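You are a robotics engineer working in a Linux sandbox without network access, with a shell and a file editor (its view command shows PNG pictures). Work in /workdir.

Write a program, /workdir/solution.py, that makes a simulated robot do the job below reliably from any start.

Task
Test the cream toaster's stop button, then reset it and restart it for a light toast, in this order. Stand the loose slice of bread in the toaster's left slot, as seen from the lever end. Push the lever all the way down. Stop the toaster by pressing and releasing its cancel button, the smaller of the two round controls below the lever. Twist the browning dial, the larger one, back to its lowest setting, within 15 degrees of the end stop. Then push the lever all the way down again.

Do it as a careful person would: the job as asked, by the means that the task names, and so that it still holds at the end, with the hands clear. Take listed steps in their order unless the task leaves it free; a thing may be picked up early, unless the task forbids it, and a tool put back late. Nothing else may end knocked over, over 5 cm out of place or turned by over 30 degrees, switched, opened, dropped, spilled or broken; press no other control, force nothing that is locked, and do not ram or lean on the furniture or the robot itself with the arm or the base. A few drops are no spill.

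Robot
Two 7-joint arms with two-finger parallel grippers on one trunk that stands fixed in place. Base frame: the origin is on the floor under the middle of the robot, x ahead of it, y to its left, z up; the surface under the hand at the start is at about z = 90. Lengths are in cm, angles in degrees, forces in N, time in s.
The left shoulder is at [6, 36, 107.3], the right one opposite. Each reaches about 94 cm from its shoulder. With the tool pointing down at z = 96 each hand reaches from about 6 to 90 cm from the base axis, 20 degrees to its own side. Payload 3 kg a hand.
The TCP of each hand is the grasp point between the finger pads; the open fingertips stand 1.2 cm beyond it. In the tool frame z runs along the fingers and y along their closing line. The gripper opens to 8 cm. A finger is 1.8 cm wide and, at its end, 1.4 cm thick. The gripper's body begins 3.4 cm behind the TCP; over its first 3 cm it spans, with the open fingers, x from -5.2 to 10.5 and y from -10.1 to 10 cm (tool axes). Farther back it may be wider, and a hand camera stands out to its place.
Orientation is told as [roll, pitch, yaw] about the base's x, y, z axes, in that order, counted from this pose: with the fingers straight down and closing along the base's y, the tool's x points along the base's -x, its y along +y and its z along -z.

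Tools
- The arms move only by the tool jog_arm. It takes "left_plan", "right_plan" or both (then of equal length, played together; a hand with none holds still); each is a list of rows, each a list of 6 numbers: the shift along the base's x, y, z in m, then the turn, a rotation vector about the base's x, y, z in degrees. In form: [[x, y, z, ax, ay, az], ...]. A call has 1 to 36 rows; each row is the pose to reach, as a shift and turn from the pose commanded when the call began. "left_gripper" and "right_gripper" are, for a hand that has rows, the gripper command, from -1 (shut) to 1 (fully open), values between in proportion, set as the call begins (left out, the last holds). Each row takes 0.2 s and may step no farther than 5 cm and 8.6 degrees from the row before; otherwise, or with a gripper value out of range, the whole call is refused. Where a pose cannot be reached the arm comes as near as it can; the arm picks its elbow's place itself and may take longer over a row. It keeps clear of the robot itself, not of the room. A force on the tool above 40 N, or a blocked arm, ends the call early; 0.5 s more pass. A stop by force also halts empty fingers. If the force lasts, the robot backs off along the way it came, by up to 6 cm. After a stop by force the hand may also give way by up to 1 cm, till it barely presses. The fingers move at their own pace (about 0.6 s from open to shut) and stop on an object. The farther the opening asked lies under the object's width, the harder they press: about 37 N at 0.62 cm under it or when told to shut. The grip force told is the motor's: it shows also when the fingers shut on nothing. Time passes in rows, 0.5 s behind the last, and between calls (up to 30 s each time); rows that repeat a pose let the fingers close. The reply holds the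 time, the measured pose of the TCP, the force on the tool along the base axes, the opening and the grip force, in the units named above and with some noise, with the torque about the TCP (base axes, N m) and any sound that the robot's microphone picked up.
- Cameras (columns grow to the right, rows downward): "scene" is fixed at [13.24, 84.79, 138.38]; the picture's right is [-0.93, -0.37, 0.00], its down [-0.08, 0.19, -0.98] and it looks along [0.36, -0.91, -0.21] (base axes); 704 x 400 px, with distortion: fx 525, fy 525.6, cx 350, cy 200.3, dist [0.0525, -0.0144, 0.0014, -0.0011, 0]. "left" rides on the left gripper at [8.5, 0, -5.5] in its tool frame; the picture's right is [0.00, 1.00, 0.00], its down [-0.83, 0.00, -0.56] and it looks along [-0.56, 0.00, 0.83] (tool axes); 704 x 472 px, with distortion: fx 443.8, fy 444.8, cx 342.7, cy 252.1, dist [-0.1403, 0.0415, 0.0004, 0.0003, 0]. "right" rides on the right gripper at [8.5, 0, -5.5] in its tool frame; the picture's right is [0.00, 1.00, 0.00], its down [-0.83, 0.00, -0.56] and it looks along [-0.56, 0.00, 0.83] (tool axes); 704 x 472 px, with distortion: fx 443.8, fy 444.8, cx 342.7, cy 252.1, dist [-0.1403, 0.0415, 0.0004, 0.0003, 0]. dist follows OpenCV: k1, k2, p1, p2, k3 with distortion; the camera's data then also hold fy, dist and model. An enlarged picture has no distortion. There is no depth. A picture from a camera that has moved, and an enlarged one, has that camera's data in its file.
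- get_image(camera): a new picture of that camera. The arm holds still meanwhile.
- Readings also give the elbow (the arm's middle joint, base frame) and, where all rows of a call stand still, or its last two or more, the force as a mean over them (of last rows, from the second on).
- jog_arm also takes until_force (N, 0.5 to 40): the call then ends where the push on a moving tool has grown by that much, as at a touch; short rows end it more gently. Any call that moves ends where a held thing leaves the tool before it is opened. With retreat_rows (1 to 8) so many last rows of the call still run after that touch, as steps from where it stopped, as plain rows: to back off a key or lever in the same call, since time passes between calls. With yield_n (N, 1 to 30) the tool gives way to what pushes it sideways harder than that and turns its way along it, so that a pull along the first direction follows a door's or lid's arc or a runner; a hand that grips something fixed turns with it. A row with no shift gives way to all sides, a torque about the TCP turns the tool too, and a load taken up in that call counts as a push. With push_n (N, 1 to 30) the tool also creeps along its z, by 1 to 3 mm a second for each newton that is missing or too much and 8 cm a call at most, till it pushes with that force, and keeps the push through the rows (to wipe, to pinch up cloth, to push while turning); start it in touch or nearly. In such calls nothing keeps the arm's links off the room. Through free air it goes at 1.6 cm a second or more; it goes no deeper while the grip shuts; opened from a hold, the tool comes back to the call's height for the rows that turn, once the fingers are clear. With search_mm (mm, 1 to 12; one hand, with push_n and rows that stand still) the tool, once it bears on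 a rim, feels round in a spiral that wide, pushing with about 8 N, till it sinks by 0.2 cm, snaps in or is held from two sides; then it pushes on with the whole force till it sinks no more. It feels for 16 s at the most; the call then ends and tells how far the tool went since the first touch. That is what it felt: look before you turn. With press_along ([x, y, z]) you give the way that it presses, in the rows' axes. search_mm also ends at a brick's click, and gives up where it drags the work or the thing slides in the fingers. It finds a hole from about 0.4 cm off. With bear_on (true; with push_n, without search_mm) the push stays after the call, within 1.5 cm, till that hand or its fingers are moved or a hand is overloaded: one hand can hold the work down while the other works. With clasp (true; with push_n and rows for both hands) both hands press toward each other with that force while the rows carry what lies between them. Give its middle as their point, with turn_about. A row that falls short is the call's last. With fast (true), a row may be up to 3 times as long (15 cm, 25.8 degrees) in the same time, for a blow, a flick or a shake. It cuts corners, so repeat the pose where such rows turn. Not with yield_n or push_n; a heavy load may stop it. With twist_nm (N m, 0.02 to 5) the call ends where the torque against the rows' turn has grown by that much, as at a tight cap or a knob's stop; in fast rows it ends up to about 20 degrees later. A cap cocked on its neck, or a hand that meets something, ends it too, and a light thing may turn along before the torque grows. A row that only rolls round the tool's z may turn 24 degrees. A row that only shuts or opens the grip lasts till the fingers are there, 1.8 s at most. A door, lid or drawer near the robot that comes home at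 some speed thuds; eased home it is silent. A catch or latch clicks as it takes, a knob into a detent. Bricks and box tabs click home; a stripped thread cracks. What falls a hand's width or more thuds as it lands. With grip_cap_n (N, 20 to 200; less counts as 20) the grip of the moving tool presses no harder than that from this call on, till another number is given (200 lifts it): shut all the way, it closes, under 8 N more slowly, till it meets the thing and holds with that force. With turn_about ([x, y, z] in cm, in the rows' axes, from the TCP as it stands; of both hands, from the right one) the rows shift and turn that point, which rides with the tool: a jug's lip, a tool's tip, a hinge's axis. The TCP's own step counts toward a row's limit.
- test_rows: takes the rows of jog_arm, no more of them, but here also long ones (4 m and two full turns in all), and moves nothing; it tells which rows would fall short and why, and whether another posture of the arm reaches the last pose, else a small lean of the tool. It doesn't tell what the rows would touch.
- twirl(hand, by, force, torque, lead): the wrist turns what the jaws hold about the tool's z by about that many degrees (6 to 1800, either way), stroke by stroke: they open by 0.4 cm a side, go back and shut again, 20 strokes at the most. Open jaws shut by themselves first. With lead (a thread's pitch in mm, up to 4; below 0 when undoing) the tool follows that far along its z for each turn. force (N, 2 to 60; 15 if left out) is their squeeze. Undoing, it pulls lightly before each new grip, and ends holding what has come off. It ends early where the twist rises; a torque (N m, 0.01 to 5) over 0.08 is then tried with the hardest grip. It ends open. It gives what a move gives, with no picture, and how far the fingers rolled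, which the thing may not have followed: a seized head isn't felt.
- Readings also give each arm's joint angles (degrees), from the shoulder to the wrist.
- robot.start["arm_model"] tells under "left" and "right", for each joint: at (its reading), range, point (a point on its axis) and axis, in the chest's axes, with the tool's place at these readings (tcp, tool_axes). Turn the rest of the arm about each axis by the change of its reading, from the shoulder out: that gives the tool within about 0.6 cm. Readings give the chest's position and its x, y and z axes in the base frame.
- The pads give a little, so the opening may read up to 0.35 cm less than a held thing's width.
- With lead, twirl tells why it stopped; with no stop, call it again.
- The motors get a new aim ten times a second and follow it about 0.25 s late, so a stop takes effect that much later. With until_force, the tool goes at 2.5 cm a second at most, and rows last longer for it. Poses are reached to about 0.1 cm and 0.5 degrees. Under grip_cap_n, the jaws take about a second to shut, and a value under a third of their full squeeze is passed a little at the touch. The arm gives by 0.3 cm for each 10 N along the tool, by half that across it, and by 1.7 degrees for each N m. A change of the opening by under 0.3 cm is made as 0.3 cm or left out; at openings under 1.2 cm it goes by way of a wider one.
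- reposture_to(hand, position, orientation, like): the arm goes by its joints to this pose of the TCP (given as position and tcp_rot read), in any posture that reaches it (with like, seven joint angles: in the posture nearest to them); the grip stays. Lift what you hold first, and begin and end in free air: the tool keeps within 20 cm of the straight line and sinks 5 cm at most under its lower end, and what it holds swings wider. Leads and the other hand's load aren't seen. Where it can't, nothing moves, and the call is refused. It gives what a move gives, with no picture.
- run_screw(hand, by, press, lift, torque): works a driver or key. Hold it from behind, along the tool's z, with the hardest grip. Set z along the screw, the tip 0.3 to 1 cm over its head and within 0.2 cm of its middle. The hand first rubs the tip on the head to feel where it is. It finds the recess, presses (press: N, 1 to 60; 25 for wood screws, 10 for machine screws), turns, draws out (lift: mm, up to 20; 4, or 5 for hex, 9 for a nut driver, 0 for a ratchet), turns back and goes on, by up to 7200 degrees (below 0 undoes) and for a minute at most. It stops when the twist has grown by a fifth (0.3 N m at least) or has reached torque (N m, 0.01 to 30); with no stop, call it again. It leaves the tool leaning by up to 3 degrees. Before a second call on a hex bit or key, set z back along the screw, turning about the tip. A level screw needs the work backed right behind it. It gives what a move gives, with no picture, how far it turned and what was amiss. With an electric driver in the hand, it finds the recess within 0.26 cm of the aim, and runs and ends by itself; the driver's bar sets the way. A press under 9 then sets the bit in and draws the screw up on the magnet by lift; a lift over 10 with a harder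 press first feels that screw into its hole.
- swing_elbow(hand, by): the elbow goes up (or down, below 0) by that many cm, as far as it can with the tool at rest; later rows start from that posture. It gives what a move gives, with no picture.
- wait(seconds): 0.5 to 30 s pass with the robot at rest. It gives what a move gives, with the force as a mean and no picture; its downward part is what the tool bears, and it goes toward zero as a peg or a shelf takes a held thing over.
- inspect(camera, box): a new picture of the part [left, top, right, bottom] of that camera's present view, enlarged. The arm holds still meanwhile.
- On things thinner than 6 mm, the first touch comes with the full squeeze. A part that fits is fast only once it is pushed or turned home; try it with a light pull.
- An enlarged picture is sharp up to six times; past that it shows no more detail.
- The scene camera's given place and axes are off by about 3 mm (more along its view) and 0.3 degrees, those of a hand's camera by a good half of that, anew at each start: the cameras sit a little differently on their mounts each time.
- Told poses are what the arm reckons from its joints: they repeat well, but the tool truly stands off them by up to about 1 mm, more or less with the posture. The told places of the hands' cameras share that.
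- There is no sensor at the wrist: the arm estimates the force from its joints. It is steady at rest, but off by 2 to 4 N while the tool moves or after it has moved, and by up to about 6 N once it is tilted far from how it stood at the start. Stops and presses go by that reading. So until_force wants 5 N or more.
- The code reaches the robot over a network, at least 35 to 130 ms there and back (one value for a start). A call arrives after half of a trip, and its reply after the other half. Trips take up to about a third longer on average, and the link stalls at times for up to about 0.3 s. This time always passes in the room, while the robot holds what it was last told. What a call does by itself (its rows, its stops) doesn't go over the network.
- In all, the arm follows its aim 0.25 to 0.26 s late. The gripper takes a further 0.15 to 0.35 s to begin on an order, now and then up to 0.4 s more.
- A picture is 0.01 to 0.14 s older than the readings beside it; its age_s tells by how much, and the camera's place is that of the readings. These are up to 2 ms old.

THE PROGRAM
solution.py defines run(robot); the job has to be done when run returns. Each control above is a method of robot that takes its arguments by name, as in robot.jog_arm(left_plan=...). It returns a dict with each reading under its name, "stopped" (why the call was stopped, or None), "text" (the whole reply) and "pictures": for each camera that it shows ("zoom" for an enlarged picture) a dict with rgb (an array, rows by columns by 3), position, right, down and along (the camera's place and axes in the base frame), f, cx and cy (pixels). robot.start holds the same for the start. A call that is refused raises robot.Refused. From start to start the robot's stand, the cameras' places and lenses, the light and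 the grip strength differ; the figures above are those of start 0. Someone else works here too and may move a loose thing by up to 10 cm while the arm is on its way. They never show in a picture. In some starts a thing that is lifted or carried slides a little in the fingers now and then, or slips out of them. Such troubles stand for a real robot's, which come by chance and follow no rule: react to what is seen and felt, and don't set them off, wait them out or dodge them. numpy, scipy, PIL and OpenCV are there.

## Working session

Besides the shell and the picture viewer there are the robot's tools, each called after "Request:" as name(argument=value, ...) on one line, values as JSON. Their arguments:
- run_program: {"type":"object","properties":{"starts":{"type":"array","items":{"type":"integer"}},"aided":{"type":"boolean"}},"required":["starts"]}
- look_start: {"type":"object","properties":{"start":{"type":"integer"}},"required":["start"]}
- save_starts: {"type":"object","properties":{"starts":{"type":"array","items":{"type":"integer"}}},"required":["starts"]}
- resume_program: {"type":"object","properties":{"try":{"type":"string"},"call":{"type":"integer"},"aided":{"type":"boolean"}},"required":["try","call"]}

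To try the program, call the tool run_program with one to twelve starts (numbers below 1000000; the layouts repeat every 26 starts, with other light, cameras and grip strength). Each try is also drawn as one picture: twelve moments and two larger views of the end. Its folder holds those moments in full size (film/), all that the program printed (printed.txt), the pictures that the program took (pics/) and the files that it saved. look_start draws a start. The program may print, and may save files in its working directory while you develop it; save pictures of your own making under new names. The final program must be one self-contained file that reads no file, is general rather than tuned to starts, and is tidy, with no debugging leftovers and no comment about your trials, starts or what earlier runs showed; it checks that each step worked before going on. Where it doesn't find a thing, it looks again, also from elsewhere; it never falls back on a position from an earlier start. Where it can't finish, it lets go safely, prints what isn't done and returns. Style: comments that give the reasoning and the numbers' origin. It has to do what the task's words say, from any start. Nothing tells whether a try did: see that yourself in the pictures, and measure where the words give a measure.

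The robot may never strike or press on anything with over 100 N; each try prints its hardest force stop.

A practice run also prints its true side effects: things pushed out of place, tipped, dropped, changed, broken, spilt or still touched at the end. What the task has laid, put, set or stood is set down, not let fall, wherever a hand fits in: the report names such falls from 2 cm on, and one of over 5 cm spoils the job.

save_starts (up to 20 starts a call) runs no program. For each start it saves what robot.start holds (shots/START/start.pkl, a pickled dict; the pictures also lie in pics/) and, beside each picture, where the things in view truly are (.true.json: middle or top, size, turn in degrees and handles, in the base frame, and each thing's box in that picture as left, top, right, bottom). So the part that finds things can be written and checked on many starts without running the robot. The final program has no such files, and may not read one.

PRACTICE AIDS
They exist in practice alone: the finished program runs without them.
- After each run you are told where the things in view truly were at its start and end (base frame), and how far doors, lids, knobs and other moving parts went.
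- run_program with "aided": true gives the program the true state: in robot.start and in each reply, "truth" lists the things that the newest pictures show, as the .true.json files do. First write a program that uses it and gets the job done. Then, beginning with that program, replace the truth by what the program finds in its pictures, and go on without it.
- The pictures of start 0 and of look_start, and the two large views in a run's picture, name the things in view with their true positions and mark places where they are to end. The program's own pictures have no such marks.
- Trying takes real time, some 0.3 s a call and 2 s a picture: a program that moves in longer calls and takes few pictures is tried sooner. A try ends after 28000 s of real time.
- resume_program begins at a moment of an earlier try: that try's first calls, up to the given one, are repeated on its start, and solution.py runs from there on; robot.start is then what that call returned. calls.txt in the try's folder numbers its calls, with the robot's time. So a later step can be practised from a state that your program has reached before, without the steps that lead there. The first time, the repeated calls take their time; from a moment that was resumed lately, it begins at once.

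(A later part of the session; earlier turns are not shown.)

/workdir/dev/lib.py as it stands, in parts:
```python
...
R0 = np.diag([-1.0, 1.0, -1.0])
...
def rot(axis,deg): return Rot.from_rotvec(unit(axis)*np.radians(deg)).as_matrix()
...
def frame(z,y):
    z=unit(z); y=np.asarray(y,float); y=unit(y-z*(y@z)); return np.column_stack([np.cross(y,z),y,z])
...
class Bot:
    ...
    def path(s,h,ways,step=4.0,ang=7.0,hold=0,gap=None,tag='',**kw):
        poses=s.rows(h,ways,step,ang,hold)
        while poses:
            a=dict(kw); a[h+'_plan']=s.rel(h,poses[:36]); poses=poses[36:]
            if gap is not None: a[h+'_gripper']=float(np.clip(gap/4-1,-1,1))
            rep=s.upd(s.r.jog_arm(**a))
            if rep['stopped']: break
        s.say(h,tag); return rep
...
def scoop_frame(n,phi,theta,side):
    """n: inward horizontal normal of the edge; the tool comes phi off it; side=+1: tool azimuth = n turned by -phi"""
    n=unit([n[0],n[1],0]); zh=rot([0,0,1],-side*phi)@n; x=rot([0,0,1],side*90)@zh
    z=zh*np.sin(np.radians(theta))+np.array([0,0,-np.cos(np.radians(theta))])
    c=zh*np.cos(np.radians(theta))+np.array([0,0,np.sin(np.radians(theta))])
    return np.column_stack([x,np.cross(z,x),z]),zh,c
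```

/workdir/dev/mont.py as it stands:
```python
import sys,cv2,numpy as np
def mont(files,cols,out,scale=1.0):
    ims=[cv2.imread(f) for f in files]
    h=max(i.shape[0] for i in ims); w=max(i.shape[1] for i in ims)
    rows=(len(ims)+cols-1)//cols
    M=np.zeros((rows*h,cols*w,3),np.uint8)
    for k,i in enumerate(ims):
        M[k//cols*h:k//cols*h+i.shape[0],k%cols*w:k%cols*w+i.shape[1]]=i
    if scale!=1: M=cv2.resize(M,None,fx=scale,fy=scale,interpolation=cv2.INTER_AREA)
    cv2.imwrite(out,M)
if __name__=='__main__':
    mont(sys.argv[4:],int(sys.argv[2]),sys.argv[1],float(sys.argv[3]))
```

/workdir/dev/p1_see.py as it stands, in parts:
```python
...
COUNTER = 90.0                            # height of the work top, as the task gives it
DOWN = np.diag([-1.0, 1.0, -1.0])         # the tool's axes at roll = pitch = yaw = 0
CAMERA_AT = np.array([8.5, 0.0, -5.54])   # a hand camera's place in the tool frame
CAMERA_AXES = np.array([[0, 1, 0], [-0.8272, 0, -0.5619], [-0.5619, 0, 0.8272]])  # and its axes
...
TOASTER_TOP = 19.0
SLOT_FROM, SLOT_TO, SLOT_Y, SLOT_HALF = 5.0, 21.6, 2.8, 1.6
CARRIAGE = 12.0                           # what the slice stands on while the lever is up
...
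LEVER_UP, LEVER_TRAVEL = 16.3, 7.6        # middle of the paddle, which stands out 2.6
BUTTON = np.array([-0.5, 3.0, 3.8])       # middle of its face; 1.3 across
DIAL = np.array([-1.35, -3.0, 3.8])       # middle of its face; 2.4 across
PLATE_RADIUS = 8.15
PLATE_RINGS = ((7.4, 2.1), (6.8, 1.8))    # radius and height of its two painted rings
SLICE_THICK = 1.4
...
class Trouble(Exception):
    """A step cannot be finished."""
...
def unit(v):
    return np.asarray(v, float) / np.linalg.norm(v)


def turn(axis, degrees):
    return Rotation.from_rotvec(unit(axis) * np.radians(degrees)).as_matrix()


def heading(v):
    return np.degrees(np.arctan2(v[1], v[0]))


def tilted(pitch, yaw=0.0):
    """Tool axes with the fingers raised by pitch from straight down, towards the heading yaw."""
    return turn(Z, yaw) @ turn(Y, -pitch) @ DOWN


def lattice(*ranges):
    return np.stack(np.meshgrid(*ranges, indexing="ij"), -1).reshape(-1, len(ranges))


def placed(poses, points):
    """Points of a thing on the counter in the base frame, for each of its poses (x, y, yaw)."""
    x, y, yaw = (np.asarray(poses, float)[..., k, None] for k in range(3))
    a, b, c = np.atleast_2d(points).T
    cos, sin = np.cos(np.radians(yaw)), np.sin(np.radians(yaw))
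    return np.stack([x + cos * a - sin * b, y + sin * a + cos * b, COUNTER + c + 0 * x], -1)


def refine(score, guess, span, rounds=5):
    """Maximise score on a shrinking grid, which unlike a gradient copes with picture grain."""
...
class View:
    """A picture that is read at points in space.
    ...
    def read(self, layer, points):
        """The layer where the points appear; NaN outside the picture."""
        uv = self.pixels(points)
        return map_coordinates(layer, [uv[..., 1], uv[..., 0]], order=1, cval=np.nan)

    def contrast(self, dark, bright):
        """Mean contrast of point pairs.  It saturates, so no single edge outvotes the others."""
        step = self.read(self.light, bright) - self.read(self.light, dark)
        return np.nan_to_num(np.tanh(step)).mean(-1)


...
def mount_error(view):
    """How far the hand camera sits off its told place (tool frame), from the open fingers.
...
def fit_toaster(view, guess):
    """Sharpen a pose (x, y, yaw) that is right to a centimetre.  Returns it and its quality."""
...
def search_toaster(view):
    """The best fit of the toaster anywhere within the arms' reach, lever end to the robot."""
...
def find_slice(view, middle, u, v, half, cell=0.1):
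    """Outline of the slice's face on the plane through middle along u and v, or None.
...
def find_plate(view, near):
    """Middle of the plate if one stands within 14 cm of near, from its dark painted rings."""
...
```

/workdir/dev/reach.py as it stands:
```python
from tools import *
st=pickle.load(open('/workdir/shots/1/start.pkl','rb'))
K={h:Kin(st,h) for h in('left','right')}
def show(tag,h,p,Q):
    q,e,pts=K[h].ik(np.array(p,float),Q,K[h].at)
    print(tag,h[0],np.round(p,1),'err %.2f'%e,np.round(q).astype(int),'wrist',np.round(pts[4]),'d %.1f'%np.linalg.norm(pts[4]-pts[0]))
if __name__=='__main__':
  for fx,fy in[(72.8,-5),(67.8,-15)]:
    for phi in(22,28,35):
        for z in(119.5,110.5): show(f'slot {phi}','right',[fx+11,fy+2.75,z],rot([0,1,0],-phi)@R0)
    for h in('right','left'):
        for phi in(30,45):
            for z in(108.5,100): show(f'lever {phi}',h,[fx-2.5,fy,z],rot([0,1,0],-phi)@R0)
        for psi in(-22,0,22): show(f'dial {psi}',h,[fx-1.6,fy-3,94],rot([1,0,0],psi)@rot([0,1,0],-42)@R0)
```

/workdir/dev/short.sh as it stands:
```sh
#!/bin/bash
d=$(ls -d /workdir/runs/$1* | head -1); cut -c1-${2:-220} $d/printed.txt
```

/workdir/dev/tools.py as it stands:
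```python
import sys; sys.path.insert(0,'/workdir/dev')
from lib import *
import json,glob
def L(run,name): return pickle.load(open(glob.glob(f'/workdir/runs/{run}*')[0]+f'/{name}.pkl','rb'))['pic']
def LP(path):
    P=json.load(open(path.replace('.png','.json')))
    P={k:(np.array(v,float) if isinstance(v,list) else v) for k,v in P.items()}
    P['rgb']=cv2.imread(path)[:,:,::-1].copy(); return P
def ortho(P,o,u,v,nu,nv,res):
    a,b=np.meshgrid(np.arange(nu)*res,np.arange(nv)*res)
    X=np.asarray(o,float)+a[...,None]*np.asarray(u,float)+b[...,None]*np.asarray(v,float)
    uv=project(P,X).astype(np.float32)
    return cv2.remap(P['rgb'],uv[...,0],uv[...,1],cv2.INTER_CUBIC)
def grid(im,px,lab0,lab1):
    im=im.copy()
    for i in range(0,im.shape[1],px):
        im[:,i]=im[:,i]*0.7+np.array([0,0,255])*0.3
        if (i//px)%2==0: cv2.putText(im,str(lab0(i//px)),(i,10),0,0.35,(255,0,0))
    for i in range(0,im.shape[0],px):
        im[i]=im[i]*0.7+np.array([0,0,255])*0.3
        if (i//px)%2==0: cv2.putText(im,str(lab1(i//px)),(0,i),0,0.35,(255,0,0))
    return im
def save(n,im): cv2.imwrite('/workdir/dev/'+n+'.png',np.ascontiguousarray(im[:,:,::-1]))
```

View /workdir/dev/m1.png

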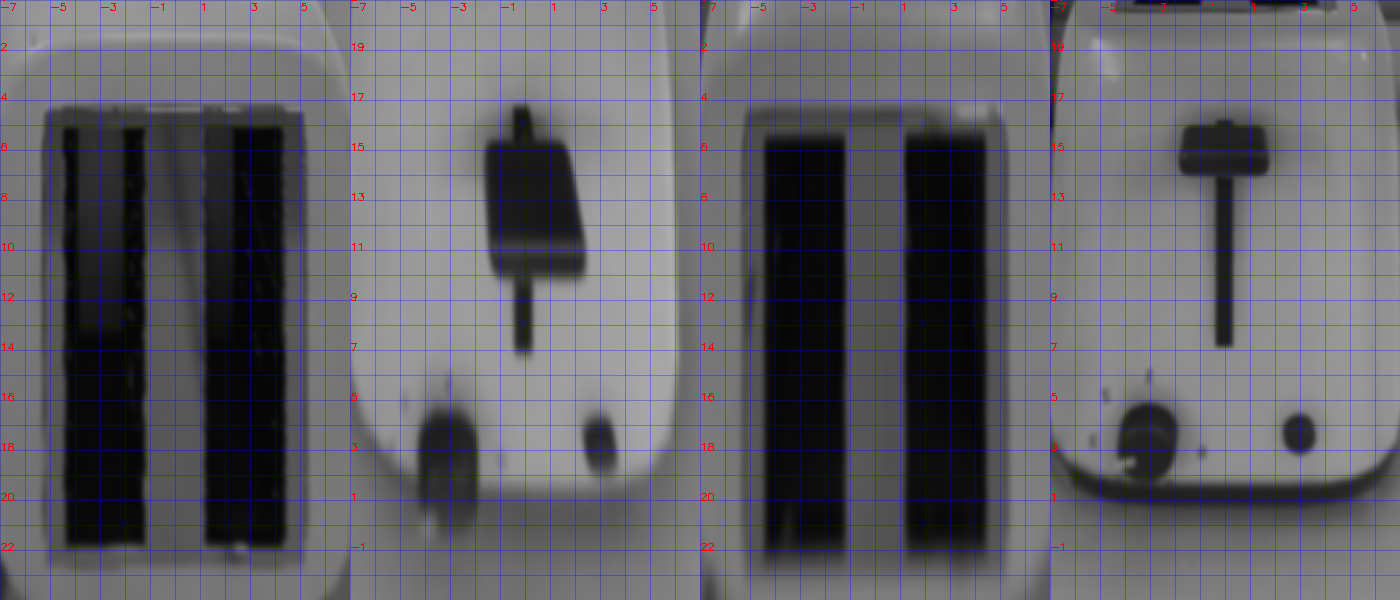

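```bash
cd /workdir/dev; sed -i 's/SLOT_FROM, SLOT_TO, SLOT_Y, SLOT_HALF = 5.0, 21.6/SLOT_FROM, SLOT_TO, SLOT_Y, SLOT_HALF = 5.1, 21.8/; s/PLATE_RINGS = ((7.4, 2.1), (6.8, 1.8))  /PLATE_RINGS = ((7.66, 1.95), (7.06, 1.77))/' p1_see.py; ./short.sh 009 170 | grep -i lever; ./short.sh 012 190 | head -24; cat > t6.py <<'E'
from reach import *
print(K['right'].rng)
for fx,fy in[(72.8,-5)]:
  for x in(11.5,12.5):
    for phi,z in((36,121.5),(40,121.5),(44,121.5),(24,111),(28,111)):
        show(f'slot {phi}','right',[fx+x,fy+2.8,z],rot([0,0,1],-6)@rot([0,1,0],-phi)@R0)
E
python3 t6.py; python3 mont.py m1.png 3 0.7 ../runs/012*/pics/{085_right,120_right,119_zoom}.png ../runs/009*/pics/{052_zoom,057_right,059_right}.png
```

```text
[above lever] t=57.2 r p=[70.9, -5.0, 109.01] r=[-0.2, -54.8, 0.3] F=[1.0, -2.9, 0.1] gap=0.0 gf=32.9 q=[13, 16, 14, 108, -82, 23, 93]  
[lever] t=59.0 r p=[70.8, -5.07, 108.06] r=[0.4, -55.2, -0.8] F=[1.3, -2.5, 0.2] gap=0.0 gf=31.6 q=[13, 17, 13, 108, -84, 23, 96]  
[lever] t=60.5 r p=[70.89, -4.95, 107.15] r=[0.1, -55.1, -0.1] F=[2.1, -3.1, 4.1] gap=0.0 gf=32.2 q=[13, 18, 13, 108, -86, 23, 98]  
[lever] t=62.5 r p=[70.81, -4.99, 105.18] r=[0.1, -55.3, 0.0] F=[1.0, -3.2, 6.7] gap=0.0 gf=32.3 q=[14, 19, 12, 108, -90, 23, 102]  
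[lever] t=64.6 r p=[70.81, -4.94, 103.16] r=[-0.3, -55.3, 0.3] F=[0.7, -2.8, 8.1] gap=0.0 gf=31.9 q=[15, 21, 12, 108, -94, 23, 106]  
[lever] t=66.4 r p=[70.86, -5.08, 101.18] r=[-0.2, -54.7, 0.2] F=[-0.1, -3.0, 3.8] gap=0.0 gf=31.5 q=[15, 23, 11, 107, -96, 23, 108]  
[lever] t=67.7 r p=[70.92, -5.01, 100.58] r=[-0.2, -54.7, 0.2] F=[1.9, -2.8, 1.0] gap=0.0 gf=32.0 q=[15, 23, 11, 107, -97, 23, 109]  
[lever] t=69.0 r p=[70.78, -5.03, 100.5] r=[0.5, -55.0, -0.3] F=[1.8, -3.0, 0.3] gap=0.0 gf=32.0 q=[15, 23, 11, 107, -99, 23, 111]  
[lever] t=70.4 r p=[70.91, -5.02, 100.21] r=[-0.7, -55.2, 0.6] F=[1.2, -3.3, 4.6] gap=0.0 gf=32.0 q=[15, 24, 11, 107, -99, 24, 111]  
{'name': 'toaster lever', 'centre': [83.1, -5.0, 95.1], 'handles': [[71.2, -5.0, 98.8]], 'moves': 'slides', 'axis': [0.0, 0.0, -1.0], 'now': 7.51, 'shut_open': [0.0, 7.6]
{'name': 'toaster lever', 'centre': [83.1, -5.0, 95.1], 'handles': [[71.2, -5.0, 98.8]], 'moves': 'slides', 'axis': [0.0, 0.0, -1.0], 'now': 7.54, 'shut_open': [0.0, 7.6]
[] t=73.7 l p=[65.49, 12.5, 107.08] r=[1.8, -38.1, -70.9] F=[0.3, 0.5, 0.1] gap=8.02 gf=0.1 q=[15, 7, 2, 117, 48, 40, -86]  
[] t=74.9 r p=[68.0, 0.2, 95.13] r=[0.4, -44.9, -0.5] F=[0.7, -1.1, 0.5] gap=3.0 gf=0.0 q=[15, 29, 17, 106, -84, 27, 100]  
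[] t=76.0 r p=[69.91, 0.19, 94.09] r=[-0.1, -45.2, 0.0] F=[0.7, -2.3, 1.4] gap=3.0 gf=0.0 q=[15, 33, 16, 102, -84, 27, 98]  
    [('lever', 7.54), ('cancel button', -0.0), ('browning dial', 100.0)] [86.2, -5.0, 99.5]
[press] t=78.9 r p=[71.1, 0.43, 94.06] r=[0.0, -44.9, 0.1] F=[-10.0, -1.7, 0.1] gap=3.0 gf=0.1 q=[15, 34, 16, 99, -82, 27, 96]  heard: pop, click
    [('lever', -0.0), ('cancel button', 0.2), ('browning dial', 100.0)] [86.2, -5.0, 99.5]
[back] t=80.3 r p=[68.41, 0.0, 94.14] r=[0.0, -44.9, 0.1] F=[1.5, -2.3, 0.3] gap=3.0 gf=0.1 q=[16, 30, 16, 105, -85, 26, 100]  
    [('lever', -0.0), ('cancel button', -0.0), ('browning dial', 100.0)] [86.2, -5.0, 99.5]
[pre] t=82.4 r p=[68.16, -8.08, 93.99] r=[25.8, -39.1, -17.1] F=[1.3, -1.5, 0.4] gap=4.22 gf=0.1 q=[-25, 37, 48, 112, -111, 17, 118]  
[in] t=84.9 r p=[71.2, -8.17, 94.03] r=[26.6, -38.8, -17.6] F=[0.7, -1.6, 0.4] gap=4.22 gf=0.0 q=[-23, 41, 46, 106, -107, 16, 112]  
    [('lever', -0.0), ('cancel button', -0.0), ('browning dial', 100.0)] [86.2, -5.0, 99.5]
[grip] t=87.9 r p=[71.19, -8.15, 94.04] r=[26.6, -38.8, -17.6] F=[0.7, -1.5, 0.5] gap=2.32 gf=17.7 q=[-23, 41, 46, 106, -107, 16, 112]  
[turn] t=90.4 r p=[71.17, -7.92, 94.06] r=[-26.3, -38.8, 17.5] F=[1.5, -2.9, 0.5] gap=2.32 gf=17.3 q=[-8, 36, 41, 104, -90, 50, 80]  
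[0.18, 0.09, 0.14]
    [('lever', -0.0), ('cancel button', -0.0), ('browning dial', 59.6)] [86.2, -5.0, 99.5]
[grip] t=92.0 r p=[71.17, -7.92, 94.06] r=[-26.2, -38.8, 17.5] F=[1.6, -2.3, -0.3] gap=4.22 gf=0.1 q=[-8, 36, 41, 104, -90, 50, 80]  
[return] t=94.0 r p=[71.02, -8.11, 93.95] r=[26.0, -38.9, -17.2] F=[0.8, -3.1, 0.1] gap=4.22 gf=0.1 q=[-22, 40, 45, 106, -106, 15, 112]  
[in] t=94.9 r p=[71.22, -8.04, 94.02] r=[26.4, -39.0, -17.4] F=[1.0, -1.7, 0.5] gap=4.22 gf=0.0 q=[-22, 40, 45, 106, -107, 15, 112]  
    [('lever', -0.0), ('cancel button', -0.0), ('browning dial', 59.6)] [86.2, -5.0, 99.5]
[grip] t=97.9 r p=[71.23, -8.09, 94.01] r=[26.3, -39.1, -17.4] F=[1.3, -2.1, 0.4] gap=2.36 gf=16.8 q=[-22, 40, 45, 106, -107, 15, 112]  
[turn] t=100.4 r p=[71.22, -7.94, 93.99] r=[-26.2, -38.5, 17.1] F=[3.0, -4.8, 0.4] gap=2.36 gf=16.4 q=[-8, 36, 42, 104, -90, 50, 80]  heard: click
[0.31, 0.04, 0.24]
    [('lever', -0.0), ('cancel button', -0.0), ('browning dial', 19.0)] [86.2, -5.0, 99.5]
[grip] t=102.0 r p=[71.14, -7.85, 94.02] r=[-26.1, -38.6, 17.1] F=[2.1, -3.6, 0.1] gap=4.26 gf=0.0 q=[-8, 36, 42, 104, -90, 50, 80]  
[[-164.  164.]
 [ -99.   99.]
 [-164.  164.]
 [   6.  174.]
 [-164.  164.]
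 [ -33.  179.]
 [-209.  119.]]
slot 36 r [ 84.3  -2.2 121.5] err 0.47 [ 35  52 -23  32   0  66  31] wrist [ 65.  -5. 134.] d 71.9
slot 40 r [ 84.3  -2.2 121.5] err 0.00 [ 27  46  -1  42 -24  59  39] wrist [ 65.  -6. 133.] d 71.3
slot 44 r [ 84.3  -2.2 121.5] err 0.00 [ 27  42  -1  51 -28  52  43] wrist [ 65.  -6. 132.] d 70.4
slot 24 r [ 84.3  -2.2 111. ] err 0.55 [ 29  62 -14  24   0  74  31] wrist [ 68.  -5. 127.] d 71.9
slot 28 r [ 84.3  -2.2 111. ] err 0.00 [ 26  52  -1  41 -16  63  36] wrist [ 68.  -6. 126.] d 71.4
slot 36 r [ 85.3  -2.2 121.5] err 1.27 [ 34  52 -22  32   0  65  31] wrist [ 66.  -5. 133.] d 71.9
slot 40 r [ 85.3  -2.2 121.5] err 0.13 [ 33  56 -23  27  -1  64  32] wrist [ 66.  -5. 133.] d 71.9
slot 44 r [ 85.3  -2.2 121.5] err 0.00 [ 28  46  -2  44 -26  54  41] wrist [ 66.  -6. 132.] d 71.1
slot 24 r [ 85.3  -2.2 111. ] err 1.33 [ 30  60 -14  28   0  71  31] wrist [ 68.  -6. 126.] d 71.9
slot 28 r [ 85.3  -2.2 111. ] err 0.25 [ 30  62 -16  24   0  70  32] wrist [ 68.  -5. 126.] d 71.9
```

View /workdir/dev/m1.png

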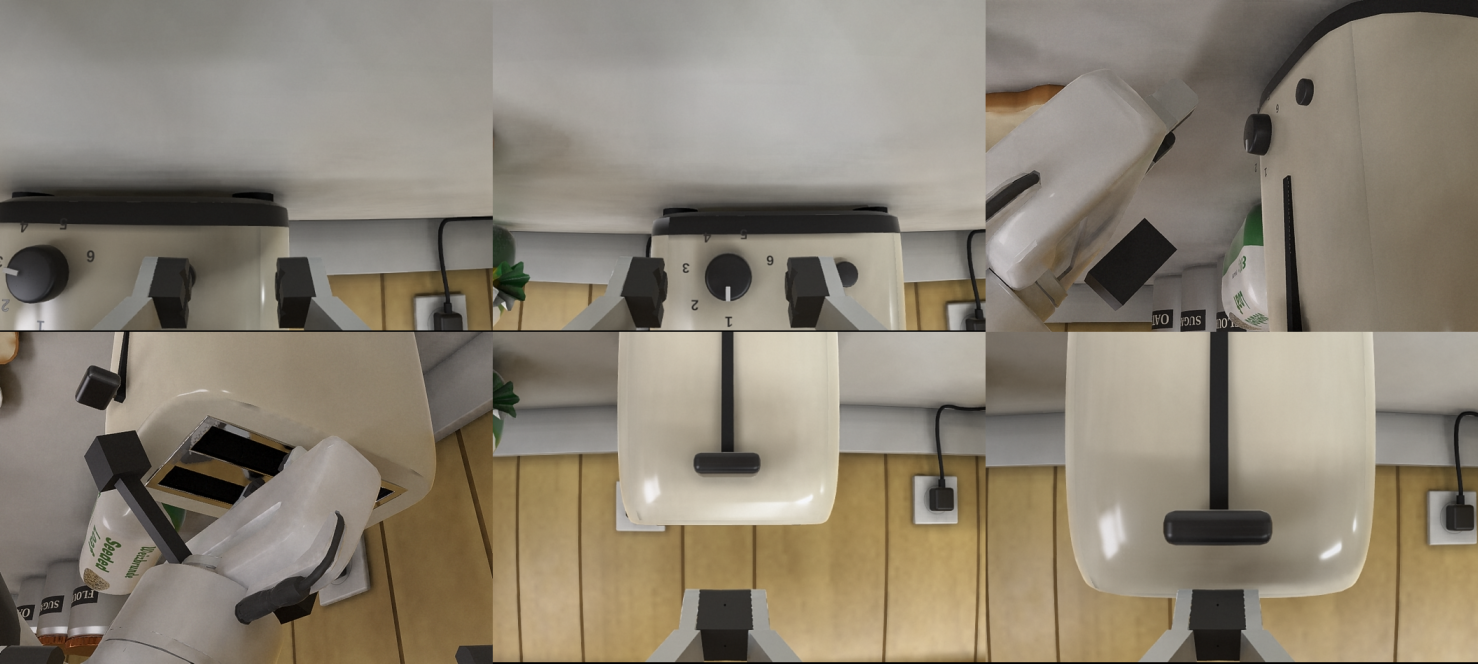

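```bash
cd /workdir/dev; cat >> p1_see.py <<'E'


def shift_of_slice(view, outline):
    """How far the lying slice now is from outline.  A part of it in view is enough for this."""
    rim = outline[::max(1, len(outline) // 60)]
    inward = rim.mean(0) - rim
    inward /= np.linalg.norm(inward, axis=1)[:, None]

    def score(shifts):
        at = rim + np.column_stack([shifts, np.zeros(len(shifts))])[:, None]
        step = view.read(view.warmth, at + 0.3 * inward) - view.read(view.warmth, at - 0.8 * inward)
        return np.nan_to_num(np.clip(step / 0.15, -1, 1)).mean(-1)

    shifts = lattice(*[np.arange(-4, 4.1, 0.25)] * 2)
    values = score(shifts) - 0.02 * np.linalg.norm(shifts, axis=1)
    return np.linalg.norm(shifts[values.argmax()]) if values.max() > 0.1 else np.inf


def lever_travel(view, toaster):
    """How far the lever is down: the paddle is the one dark thing beside the slit."""
    travels = np.arange(-0.6, LEVER_TRAVEL + 0.7, 0.1)
    paddle = lattice((-2.0,), (-1.2, -0.8, 0.8, 1.2), LEVER_UP + np.linspace(-0.9, 0.9, 7))
    light = np.array([view.read(view.light, placed(toaster, paddle - t * Z)).mean()
                      for t in travels])
    if np.isnan(light).any() or np.median(light) - light.min() < 0.4:
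        return None
    return travels[light.argmin()]


def read_dial(view, toaster):
    """The middle of the dial's face, and its white pointer's angle, clockwise from the top.

    The pointer stands at the top, on the figure 1, when the dial is at its lowest stop.
    """
    axes = turn(Z, toaster[2])
    angles = np.arange(-55, 305)
    spokes = np.array([axes @ turn(X, a) @ Z for a in angles])
    lower = spokes[(angles > 70) & (angles < 290)][::10]    # the knob's side hides the upper rim
    guess = placed(toaster, DIAL)[0]

    def score(shifts):
        at = (guess + shifts @ axes.T[1:])[:, None]
        return view.contrast(at + 1.05 * lower, at + 1.3 * lower)

    shift, quality = refine(score, np.zeros(2), (0.8, 0.8))
    middle = guess + shift @ axes.T[1:]
    light = view.read(view.light, middle + spokes[:, None] * np.linspace(0.5, 1.0, 6)[:, None])
    light = np.convolve(np.nan_to_num(light).mean(1), np.ones(11) / 11, "same")
    if quality < 0.3 or light.max() - np.median(light) < 0.4:
        return None
    return middle, angles[light.argmax()]
E
cat > p2_arm.py <<'E'


# -------------------------------------------------------------------------------------- arms

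class Arm:
    """One arm with its camera, moved to poses in the base frame."""

    def __init__(self, robot, side):
        self.robot, self.side = robot, side
        self.note(robot.start)
        first = View(robot.start["pictures"][side])
        self.grey, self.mount = first.grey, mount_error(first)

    def note(self, reply):
        self.tcp = np.array(reply[self.side + "_position"], float)
        angles = reply[self.side + "_tcp_rot"]
        self.axes = Rotation.from_euler("xyz", angles, degrees=True).as_matrix() @ DOWN
        self.reply = reply

    def move(self, *ways, step=4.0, swing=8.0, gap=None, hold=0, **options):
        """Go straight through the poses (tcp, axes).  Returns why it stopped early, if it did.

        step and swing are the most that one row shifts and turns, so they set the speed.
        """
        poses, (tcp, axes) = [], (self.tcp, self.axes)
        for goal, goal_axes in ways:
            spin = Rotation.from_matrix(goal_axes @ axes.T).as_rotvec(degrees=True)
            count = int(max(np.linalg.norm(goal - tcp) / step, np.linalg.norm(spin) / swing)) + 1
            for share in np.arange(1, count + 1) / count:
                poses.append((tcp + (goal - tcp) * share,
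                              Rotation.from_rotvec(spin * share, degrees=True).as_matrix() @ axes))
            tcp, axes = goal, goal_axes
        poses += poses[-1:] * hold
        if gap is not None:
            options[self.side + "_gripper"] = gap / 4 - 1
        for first in range(0, len(poses), 36):
            options[self.side + "_plan"] = [
                [*map(float, (p - self.tcp) / 100),
                 *map(float, Rotation.from_matrix(r @ self.axes.T).as_rotvec(degrees=True))]
                for p, r in poses[first:first + 36]]
            self.note(self.robot.jog_arm(**options))
            if self.reply["stopped"]:
                break
        return self.reply["stopped"]

    def is_at(self, tcp, axes):
        off = np.degrees(Rotation.from_matrix(axes @ self.axes.T).magnitude())
        return np.linalg.norm(tcp - self.tcp) < 1.0 and off < 4

    def travel(self, *ways, **options):
        """A move through free air, which has to arrive."""
        stopped = self.move(*ways, **options)
        if not self.is_at(*ways[-1]):
            raise Trouble(f"the {self.side} arm did not get through ({stopped or 'out of reach'})")

    def grip(self, gap, **options):
        self.move((self.tcp, self.axes), gap=gap, hold=5, **options)

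    def view(self, around=None, half=None):
        """A new picture; enlarged to half cm round a point, if one is given."""
        if around is None:
            picture = self.robot.get_image(camera=self.side)["pictures"][self.side]
        else:
            wide = self.robot.start["pictures"][self.side]
            local = CAMERA_AXES @ (self.axes.T @ (around - self.tcp) - CAMERA_AT)
            middle = wide["f"] * local[:2] / local[2] + (wide["cx"], wide["cy"])
            reach = wide["f"] * half / local[2]
            box = np.clip([middle - reach, middle + reach], 0, wide["rgb"].shape[1::-1])
            picture = self.robot.inspect(camera=self.side,
                                         box=[int(b) for b in box.ravel()])["pictures"]["zoom"]
        return View(picture, self.axes @ self.mount, self.grey)


def camera_pose(place, axes):
    """The pose of the tool with these axes that has its camera at place."""
    return place - axes @ CAMERA_AT, axes


def aimed_pose(place, target):
    """The pose of the tool that has its camera at place, level and looking at target."""
    sight = unit(target - place)
    lean = np.degrees(np.arccos(-sight[2]) - np.arccos(CAMERA_AXES[2, 2]))
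    return camera_pose(place, tilted(lean, heading(sight)))
E
cat > p3_job.py <<'E'


# --------------------------------------------------------------------------------------- job

OVERHANG = 2.4        # of the slice past a rim: room for a finger, yet too little to droop
PINCH = 0.8           # opening that holds the soft slice at under 1 N; at 1.2 it slides out
ENTRY_PITCH = 42.0    # with less pitch the arm cannot reach over a toaster that stands far back
SEATED_PITCH = 28.0   # the same at the foot of the way down


def ground(points, plate):
    """Height of the counter or the plate under points: a flat floor and a sloping rim."""
    if plate is None:
        return np.full(len(points), COUNTER)
    radius = np.linalg.norm((points - plate)[:, :2], axis=1)
    dish = np.interp(radius, (5.0, 7.8), (0.95, 2.4))
    return COUNTER + np.where(radius < PLATE_RADIUS + 0.5, dish, 0.0)


def sides_of(outline):
    """The middle of a lying slice and the outward directions of its four edges."""
    middle, _, angle = cv2.minAreaRect(outline[:, :2].astype(np.float32))
    return np.append(middle, COUNTER), [turn(Z, angle + a) @ X for a in range(0, 360, 90)]


def extent(outline, middle, way):
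    """How far the slice reaches from its middle along way, over the width of the fingers."""
    offsets = outline - middle
    return (offsets[np.abs(offsets @ np.cross(Z, way)) < 1.5] @ way).max()


class Job:
    def __init__(self, robot):
        self.robot = robot
        self.left, self.right = Arm(robot, "left"), Arm(robot, "right")
        self.toaster = None

    def start_view(self, arm):
        picture = self.robot.start["pictures"][arm.side]
        return View(picture, View(picture).axes.T @ CAMERA_AXES @ arm.mount, arm.grey)

    # ---- the toaster's place

    def at(self, *point):
        return placed(self.toaster, point)[0]

    def facing(self, pitch, yaw=0.0):
        return tilted(pitch, self.toaster[2] + yaw)

    def find_toaster(self):
        """Search with the left camera: from where it starts, then from a row of high places."""
        pose, quality = search_toaster(self.start_view(self.left))
        for y in (5, -15, 30):
            if quality > 0.25:
                break
            self.left.travel((np.array([45.0, max(y, 5), 130.0]), tilted(15, min(y, 0))))
            pose, quality = search_toaster(self.left.view())
        if quality <= 0.25:
            raise Trouble("the toaster was not found")
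        self.toaster = pose
        self.watch_toaster()

    def update_toaster(self, view):
        """Fit the toaster anew, since it is loose.  Returns whether it stood where it was."""
        pose, quality = fit_toaster(view, self.toaster)
        if quality < 0.3:
            pose, quality = search_toaster(view)
        if quality < 0.3:
            raise Trouble("the toaster was lost from sight")
        stayed = np.linalg.norm(pose[:2] - self.toaster[:2]) < 1.5
        self.toaster = pose
        return stayed

    def watch_toaster(self):
        """Put the left camera beside the toaster, where it sees the slots and a held slice."""
        for _ in range(3):
            self.left.travel(aimed_pose(self.at(-8, 28, 39), self.at(3, 0, 21)))
            if self.update_toaster(self.left.view()):
                return

    # ---- taking the slice

    def look_down(self, target):
        """The right camera looks at target from 25 cm up, with the open fingers out of the way."""
        tcp, axes = camera_pose(target * (1, 1, 0) + (-6, 0, COUNTER + 27), tilted(-12))
        above = np.append(self.right.tcp[:2], max(self.right.tcp[2], tcp[2] - 4))
        self.right.travel((above, self.right.axes), (tcp, axes), gap=8)
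        return self.right.view()

    def spot_slice(self, view):
        return find_slice(view, np.array([60, -15, COUNTER + 2.5]), X, Y, (35, 65), 0.2)

    def survey(self, near):
        """Outline of the lying slice and the middle of the plate beside or under it, if any."""
        places = [near] if near is not None else []
        places += [np.array([55.0, y, COUNTER]) for y in (-35, -10, -55)]
        for place in places:
            view = self.look_down(place)
            outline = self.spot_slice(view)
            if outline is None:
                continue
            middle = sides_of(outline)[0]
            if np.linalg.norm((middle - place)[:2]) > 4:
                view = self.look_down(middle)
            plate, quality = find_plate(view, middle)
            plate = plate if quality > 0.25 else None
            # A slice that has left the plate's floor is borne up by the rim.
            away = np.inf if plate is None else np.linalg.norm(middle - plate)
            height = np.interp(away, (0, 5.5, 9, 13), (2.6, 3.5, 2.8, SLICE_THICK))
            outline = find_slice(view, middle + height * Z, X, Y, (10, 10))
            if outline is not None:
                return outline, plate
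        raise Trouble("the slice was not found")

    def push_slice(self, outline, plate, way, distance):
        """Slide the slice along way with the shut fingers, which skim the plate 3 mm clear."""
        middle = sides_of(outline)[0]
        rear = -extent(outline, middle, -way)
        sole = lattice((-0.9, 0.9), (-1.2, 0.0, 1.2), (1.2,))

        def pose(along):
            spot = middle + along * way
            # Leaning forward lifts the fingers' heel off the slope behind the slice.
            behind = 0 if plate is None else (plate - spot) @ way
            axes = tilted(-np.interp(behind, (-1, 2.5, 4.5), (0, 5, 14)), heading(-way))
            tcp = spot - axes @ (0.9, 0, 1.2)
            corners = tcp + sole @ axes.T
            return tcp + Z * ((ground(corners, plate) - corners[:, 2]).max() + 0.3), axes

        tcp, axes = pose(rear - 0.6)
        self.right.travel((tcp + 5 * Z, axes), gap=0)
        if shift_of_slice(self.right.view(), outline) > 1.0:
            return
        if not self.right.move((tcp, axes), step=1.0, until_force=6):
            self.right.move(*map(pose, np.arange(rear + distance, rear - 0.6, -0.7)[::-1]),
                            step=0.8, until_force=8)
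        self.right.move((self.right.tcp - 0.7 * way + 2 * Z, self.right.axes), step=1.0)

    def scoop_slice(self, outline, way):
        """Put one finger under the overhanging edge, pinch the slice and hang it upright.

        The hand is 20 cm wide, so the counter lets it lean only 42 degrees from upright.  It comes
        35 degrees askew, so that the slice later hangs level from a hand that reaches forward.
        """
        middle = sides_of(outline)[0]
        edge = middle + extent(outline, middle, way) * way + 2.5 * Z
        axes = turn(Z, heading(-way) - 125) @ turn(X, 42) @ DOWN
        across = axes[:, 1]
        tcp = edge + 0.6 * axes[:, 2] + 2.8 * across        # the edge meets the lower pad's root
        self.right.travel((tcp + 3 * way + 9 * Z, axes), gap=5.6)
        if shift_of_slice(self.right.view(), outline) > 1.2:
            return False
        if self.right.move((tcp + 3 * way, axes), step=1.5, until_force=7):
            return False
        tcp, under = tcp - 0.6 * way + 1.8 * Z, tcp
        self.right.move((under, axes), (tcp, axes), step=0.6)
        self.right.move((tcp - 0.5 * across, axes), step=0.2, gap=3)
        self.right.grip(PINCH)
        tcp = self.right.tcp
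        self.right.travel((tcp - 2 * way + 4 * Z, axes),
                          (tcp - 4 * way + 12 * Z, tilted(35, heading(-way) - 90)),
                          step=1.0, swing=4)
        return True

    def take_slice(self, near):
        """Pick the slice up.  It is wider than the grip, so one edge is first made to overhang."""
        for _ in range(8):
            outline, plate = self.survey(near)
            near, ways = sides_of(outline)
            way = max(ways, key=lambda w: -w[1])
            if plate is None or np.linalg.norm(near - plate) > PLATE_RADIUS:
                raise Trouble("the slice is off the plate")
            edge = near + extent(outline, near, way) * way - plate
            rim = np.sqrt(PLATE_RADIUS ** 2 - (edge @ np.cross(Z, way)) ** 2)
            missing = OVERHANG - (edge @ way - rim)
            if missing > 0.6:
                self.push_slice(outline, plate, way, missing)
                near = near + missing * way
            elif self.scoop_slice(outline, way):
                return near
        raise Trouble("the slice could not be picked up")

    # ---- loading it

    def see_held(self, normal=Y, offset=SLICE_THICK / 2):
        """The left camera's place and the outline of the held slice's face, in the tool frame."""
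        tcp, axes = self.right.tcp, self.right.axes
        middle = tcp - 3.5 * Z + axes @ normal * offset
        view = self.left.view(middle, 10)
        along = unit(np.cross(axes @ normal, Z))
        outline = find_slice(view, middle, along, np.cross(along, axes @ normal), (10, 10))
        return outline is not None and ((view.origin - tcp) @ axes, (outline - tcp) @ axes)

    def measure_held(self):
        """The plane of the held slice's face (tool frame), or None if the fingers are empty.

        The pinch twists the slice by some degrees.  It is shown to the left camera at two angles,
        and the true plane is the one on which the two outlines coincide.
        """
        sights = []
        for yaw in (45, 0):
            pose = self.at(-5, -1, 32), self.facing(ENTRY_PITCH, yaw)
            self.right.travel(pose, step=2.5, swing=5, hold=2)
            sights.append(self.see_held())
            if not sights[-1]:
                return None
        lower = np.array([turn(Y, a) @ -X for a in range(0, 181, 15)]) @ self.facing(ENTRY_PITCH)

        def score(planes):
            spans = []
            for eye, outline in sights:
                rays = outline[::4] - eye
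                normals = np.column_stack([planes[:, 0], np.ones(len(planes)), planes[:, 1]])
                reach = (planes[:, 2] - normals @ eye)[:, None] / (normals @ rays.T)
                spans.append(((eye + reach[..., None] * rays) @ lower.T).max(1))
            return -((spans[0] - spans[1]) ** 2).mean(1) - 0.05 * (planes[:, 2] - 0.6) ** 2

        (a, b, offset), misfit = refine(score, (0, 0, 0.6), (0.3, 0.3, 1.0), 6)
        return unit((a, 1, b)), offset

    def slot_pose(self, shape, normal, pitch, lowest):
        """The tool's pose that has the held slice in line with the left slot, this far down."""
        axes = turn(Z, 90 - heading(tilted(pitch) @ normal)) @ tilted(pitch)
        points = shape @ axes.T
        # The fingers are too thick for the slot, and their tips reach 1.5 below the TCP.
        z = max(lowest - points[:, 2].min(), TOASTER_TOP + 1.8)
        inside = points[points[:, 2] < max(points[:, 2].min() + 4, TOASTER_TOP + 1 - z)]
        x = SLOT_FROM + 1.0 - points[:, 0].min()
        y = SLOT_Y - (inside[:, 1].min() + inside[:, 1].max()) / 2
        return self.at(x, y, z), turn(Z, self.toaster[2]) @ axes

    def insert_slice(self, normal, offset):
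        """Lower the slice into the left slot, one corner first, and let go on the carriage."""
        for _ in range(4):
            sight = self.see_held(normal, offset)
            if not sight:
                return False
            shape = sight[1] - normal * SLICE_THICK / 2
            over = self.slot_pose(shape, normal, ENTRY_PITCH, TOASTER_TOP + 1.3)
            if np.linalg.norm(over[0] - self.right.tcp) < 0.6:
                break
            self.right.travel(over, step=2.5, hold=2)
            self.update_toaster(self.left.view())
        ways = [self.slot_pose(shape, normal, pitch, lowest) for pitch, lowest in
                zip(np.linspace(ENTRY_PITCH, SEATED_PITCH, 5),
                    np.linspace(TOASTER_TOP - 0.5, CARRIAGE + 0.1, 5))]
        self.right.move(*ways, step=0.6, until_force=7)
        self.right.grip(3.5)
        self.right.travel((self.right.tcp - 2 * self.right.axes[:, 2], self.right.axes),
                          (self.at(2, SLOT_Y, 28), self.facing(ENTRY_PITCH)), step=1.5)
        return True

    def load(self):
        self.find_toaster()
        outline = self.spot_slice(self.start_view(self.right))
        near = None if outline is None else sides_of(outline)[0]
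        for _ in range(4):
            near = self.take_slice(near)
            self.right.travel((np.append(self.right.tcp[:2], COUNTER + 28), self.right.axes),
                              step=2.5)
            plane = self.measure_held()
            if plane and self.insert_slice(*plane):
                return
        raise Trouble("the slice kept slipping")

    # ---- the controls

    def face_toaster(self):
        """Look at the lever end with the right camera.  Returns how far the lever is down."""
        for _ in range(3):
            self.right.travel(aimed_pose(self.at(-21, 0, 27), self.at(0, 0, 13)), gap=8)
            view = self.right.view()
            travel = self.update_toaster(view) and lever_travel(view, self.toaster)
            if travel is not False and travel is not None:
                return travel
        raise Trouble("the lever was not found")

    def push_lever(self):
        """Press the paddle down with the shut fingers, and see that it stays there."""
        for attempt in range(4):
            if self.face_toaster() > LEVER_TRAVEL - 0.8:
                return
            # At this pitch the tips pass 0.4 clear of the toaster and bear 1.6 over the paddle's middle.
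            axes, foot = self.facing(55), LEVER_UP - LEVER_TRAVEL + 1.6
            self.right.travel((self.at(-4, 0, LEVER_UP + 4), axes),
                              (self.at(-1.95, 0, LEVER_UP + 3), axes), gap=0)
            self.right.move((self.at(-1.95, 0, foot + 0.3), axes), step=0.8, hold=1)
            self.right.move((self.at(-1.95, 0, foot - 1.0), axes), step=0.15, until_force=9)
            self.right.move((self.at(-2.3, 0, foot + 1.5), axes), (self.at(-8, 0, foot + 3), axes),
                            step=1.5)
        raise Trouble("the lever does not stay down")

    def cancel(self):
        """Press the button with one fingertip, the other in free air, until the lever is up."""
        for force in (10, 18, 28):
            axes = self.facing(45)
            tcp = self.at(*BUTTON) + 0.1 * Z - axes @ (-0.8, -2.2, 1.1)
            ahead = self.facing(90)[:, 2]
            self.right.travel((tcp - 6 * ahead + 3 * Z, axes), (tcp - 1.2 * ahead, axes), gap=3)
            self.right.move((tcp + (0.3 + force / 25) * ahead, axes), step=0.15, until_force=force)
            self.right.move((tcp - 6 * ahead + Z, axes), step=1.5)
            if self.face_toaster() < 1.0:
                return
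        raise Trouble("the button did not release the lever")

    def dial_pose(self, middle, twist, back):
        spin = turn(self.facing(90)[:, 2], twist)
        axes = spin @ self.facing(42)
        return middle - back * self.facing(90)[:, 2] - axes @ (0, 0, 0.3), axes

    def reset_dial(self):
        """Turn the dial anticlockwise to its stop, in strokes that keep the hand off the counter."""
        middle = self.at(*DIAL)
        for _ in range(5):
            self.right.travel(self.dial_pose(middle, 0, 5), gap=4.2)
            reading = read_dial(self.right.view(), self.toaster)
            if reading is None:
                self.face_toaster()
                middle = self.at(*DIAL)
                continue
            middle, angle = reading
            if angle < 7:
                return
            strokes = int(np.ceil(angle / 40))
            half = (angle + 2) / strokes / 2
            self.right.travel(self.dial_pose(middle, half, 2))
            for _ in range(strokes):
                self.right.move(self.dial_pose(middle, half, 0.05), step=0.6, until_force=7)
                self.right.grip(0, grip_cap_n=20)
                self.right.move(*[self.dial_pose(middle, a, 0.05)
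                                  for a in np.linspace(half, -half, 9)[1:]], twist_nm=0.4)
                self.right.grip(4.2)
                self.right.move(*[self.dial_pose(middle, a, 0.4) for a in (0, half)])
        raise Trouble("the dial did not reach its stop")


def run(robot):
    job = Job(robot)
    steps = [("stand the slice in the left slot", job.load),
             ("push the lever down", job.push_lever),
             ("press cancel", job.cancel),
             ("turn the dial to its lowest", job.reset_dial),
             ("push the lever down again", job.push_lever)]
    for number, (_, step) in enumerate(steps):
        try:
            step()
        except (Trouble, robot.Refused) as reason:
            print(f"Stopped: {reason}.  Not done: " + "; ".join(n for n, _ in steps[number:]))
            return
    print("Done.")
E
cat > dbg.py <<'E'


# ======== debugging wrapper (dev only)
import sys as _sys, inspect as _insp
np.set_printoptions(precision=2, suppress=True, linewidth=200)
_LOG = open('log.txt', 'w')
def _log(*a): print(*a, file=_LOG, flush=True)
_T = {}
def _truth(rep):
    t = rep.get('truth')
    if isinstance(t, dict): t = t.get('things', t)
    for x in t or []: _T[x['name']] = x
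    return {x['name'] for x in t or []}
def _caller():
    return '<'.join(f.function for f in _insp.stack()[2:7] if f.function not in ('w', 'move', 'travel', 'run', '_run', '<module>', '_move'))[:34]
_mv = Arm.move
def _move(self, *w, **k):
    r = _mv(self, *w, **k); R = self.reply; h = self.side
    extra = [l for l in R['text'].split('\n') if l.startswith('heard')]
    _log(f"t={R['clock']:.1f} {_caller()} {h[0]} p={self.tcp} e={np.linalg.norm(self.tcp-w[-1][0]):.2f} r={R[h+'_tcp_rot']} F={R[h+'_contact_force']} g={R[h+'_finger_gap']}/{R[h+'_grip_force']} q={np.round(R[h+'_joint angles']).astype(int).tolist()}", (r or '')[:70], *extra)
    return r
Arm.move = _move
_N = [0]
def _short(v):
    if isinstance(v, np.ndarray) and v.ndim == 2 and len(v) > 8: return f'outline[{v.min(0)}..{v.max(0)}]'
    if isinstance(v, tuple): return '(' + ', '.join(_short(x) for x in v) + ')'
    if isinstance(v, (float, np.floating)): return f'{v:.2f}'
    return str(v).replace('\n', '')
def _wrap(f, name):
    def w(*a, **k):
        r = f(*a, **k); _log('   ', name, _short(r)); return r
    return w
for _n in _WRAP if '_WRAP' in globals() else ():
    if _n in globals(): globals()[_n] = _wrap(globals()[_n], _n)
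    elif hasattr(Job, _n): setattr(Job, _n, _wrap(getattr(Job, _n), _n))
_run = run
def run(robot):
    for m in ('get_image', 'inspect'):
        def mk(f, m):
            def g(**k):
                rep = f(**k); seen = _truth(rep); _N[0] += 1
                s = _T.get('slice of bread') if 'slice of bread' in seen else None
                _log('  PIC', _N[0], m, k.get('camera'), s and (s['centre'], s.get('corners'), s.get('top_z')) or '')
                return rep
            return g
        setattr(robot, m, mk(getattr(robot, m), m))
    _run(robot)
E
cat > build.sh <<'E'
#!/bin/bash
# build.sh [dbg [extra.py]]
cd /workdir/dev
cat p1_see.py p2_arm.py p3_job.py > ../solution.py
if [ "$1" = dbg ]; then
  echo "_WRAP='mount_error search_toaster update_toaster find_slice find_plate shift_of_slice lever_travel read_dial measure_held'.split()" >> ../solution.py
  [ -n "$2" ] && cat $2 >> ../solution.py
  cat dbg.py >> ../solution.py
fi
python3 -m py_compile ../solution.py
E
chmod +x build.sh; ./build.sh dbg; python3 - <<'E'
import sys; sys.path.insert(0,'/workdir/dev')
exec(open('p1_see.py').read()+open('p2_arm.py').read())
from lib import scoop_frame, frame, rot
np.set_printoptions(precision=2,suppress=True)
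print(scoop_frame([0,1,0],35,42,1)); print(turn(Z,90-125)@turn(X,42)@DOWN)
d=-Y; print(rot(np.cross(Z,d),14)@frame(-Z,np.cross(Z,-d))); print(tilted(-14,90))
E
```

```text
(array([[-0.82,  0.43,  0.38],
       [ 0.57,  0.61,  0.55],
       [ 0.  ,  0.67, -0.74]]), array([0.57, 0.82, 0.  ]), array([0.43, 0.61, 0.67]))
[[-0.82  0.43  0.38]
 [ 0.57  0.61  0.55]
 [ 0.    0.67 -0.74]]
[[ 0.   -1.    0.  ]
 [-0.97  0.    0.24]
 [-0.24  0.   -0.97]]
[[-0.   -1.   -0.  ]
 [-0.97  0.   -0.24]
 [ 0.24  0.   -0.97]]
```

```bash
cd /workdir/dev; sed -i 's/axes = tilted(-np.interp(behind/axes = tilted(np.interp(behind/' p3_job.py; ./build.sh dbg
```

```text
(no output)
```

Request:
run_program(starts=[1], aided=true)

```text
start 1: the program ran to its end; ended at 156 s after 87 calls; force stops 2, the hardest at 71 N; side effects: toaster was pushed out of place; picture: runs/013_start1/film.png
truly, at the start (base frame, cm): slice of bread middle [57.9, -30.0, 91.7]; toaster lever middle [83.1, -5.0, 102.6], slid to -0.0 (shut 0.0, open 7.6); toaster cancel button middle [72.5, -2.0, 93.8], slid to -0.0 (shut 0.0, open 0.2); toaster browning dial middle [72.2, -8.0, 93.8], turned to 100.0 degrees (shut 0.0, open 250.0); pie plate middle [58.0, -30.0, 91.2], turned -90.0 degrees; kernel cup middle [56.4, 20.2, 93.0], turned -120.0 degrees; bag of bread middle [87.7, -45.2, 96.3], turned -80.0 degrees
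truly, at the end (base frame, cm): slice of bread middle [77.9, -3.7, 99.4]; toaster lever middle [72.9, -6.0, 95.1], slid to 7.55 (shut 0.0, open 7.6); toaster cancel button middle [62.3, -3.0, 93.8], slid to -0.0 (shut 0.0, open 0.2); toaster browning dial middle [61.9, -9.0, 93.8], turned to 0.0 degrees (shut 0.0, open 250.0); toaster middle [76.0, -6.0, 99.5], turned -90.0 degrees; pie plate middle [58.0, -30.0, 91.2], turned -90.0 degrees; pan cupboard drawer middle [64.4, -10.2, 74.7], slid to 0.0 (shut 0.0, open 37.4); popper hood middle [89.6, 45.0, 117.5], turned to -0.0 degrees (shut 0.0, open 105.0); toaster cord middle [97.6, -15.5, 94.3]
truly, parts that move: toaster lever slides from 0 (shut) to 76 (open) mm: -0 at the start, -0 to 75.6 on the way, 75.5 at the end; toaster cancel button slides from 0 (shut) to 2 (open) mm: -0 at the start, -0 to 1.8 on the way, -0 at the end; toaster browning dial turns from 0 (shut) to 250 (open) degrees: 100 at the start, -0 to 100 on the way, 0 at the end; popper hood turns from 0 (shut) to 105 (open) degrees: -0 at the start, -0 to -0 on the way, -0 at the end; popper switch slides from 0 (shut) to 2 (open) mm: -0 at the start, -0 to -0 on the way, -0 at the end; pan cupboard drawer slides from 0 (shut) to 374 (open) mm: 0 at the start, 0 to 0 on the way, 0 at the end
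Stopped: the lever does not stay down.  Not done: push the lever down again
```

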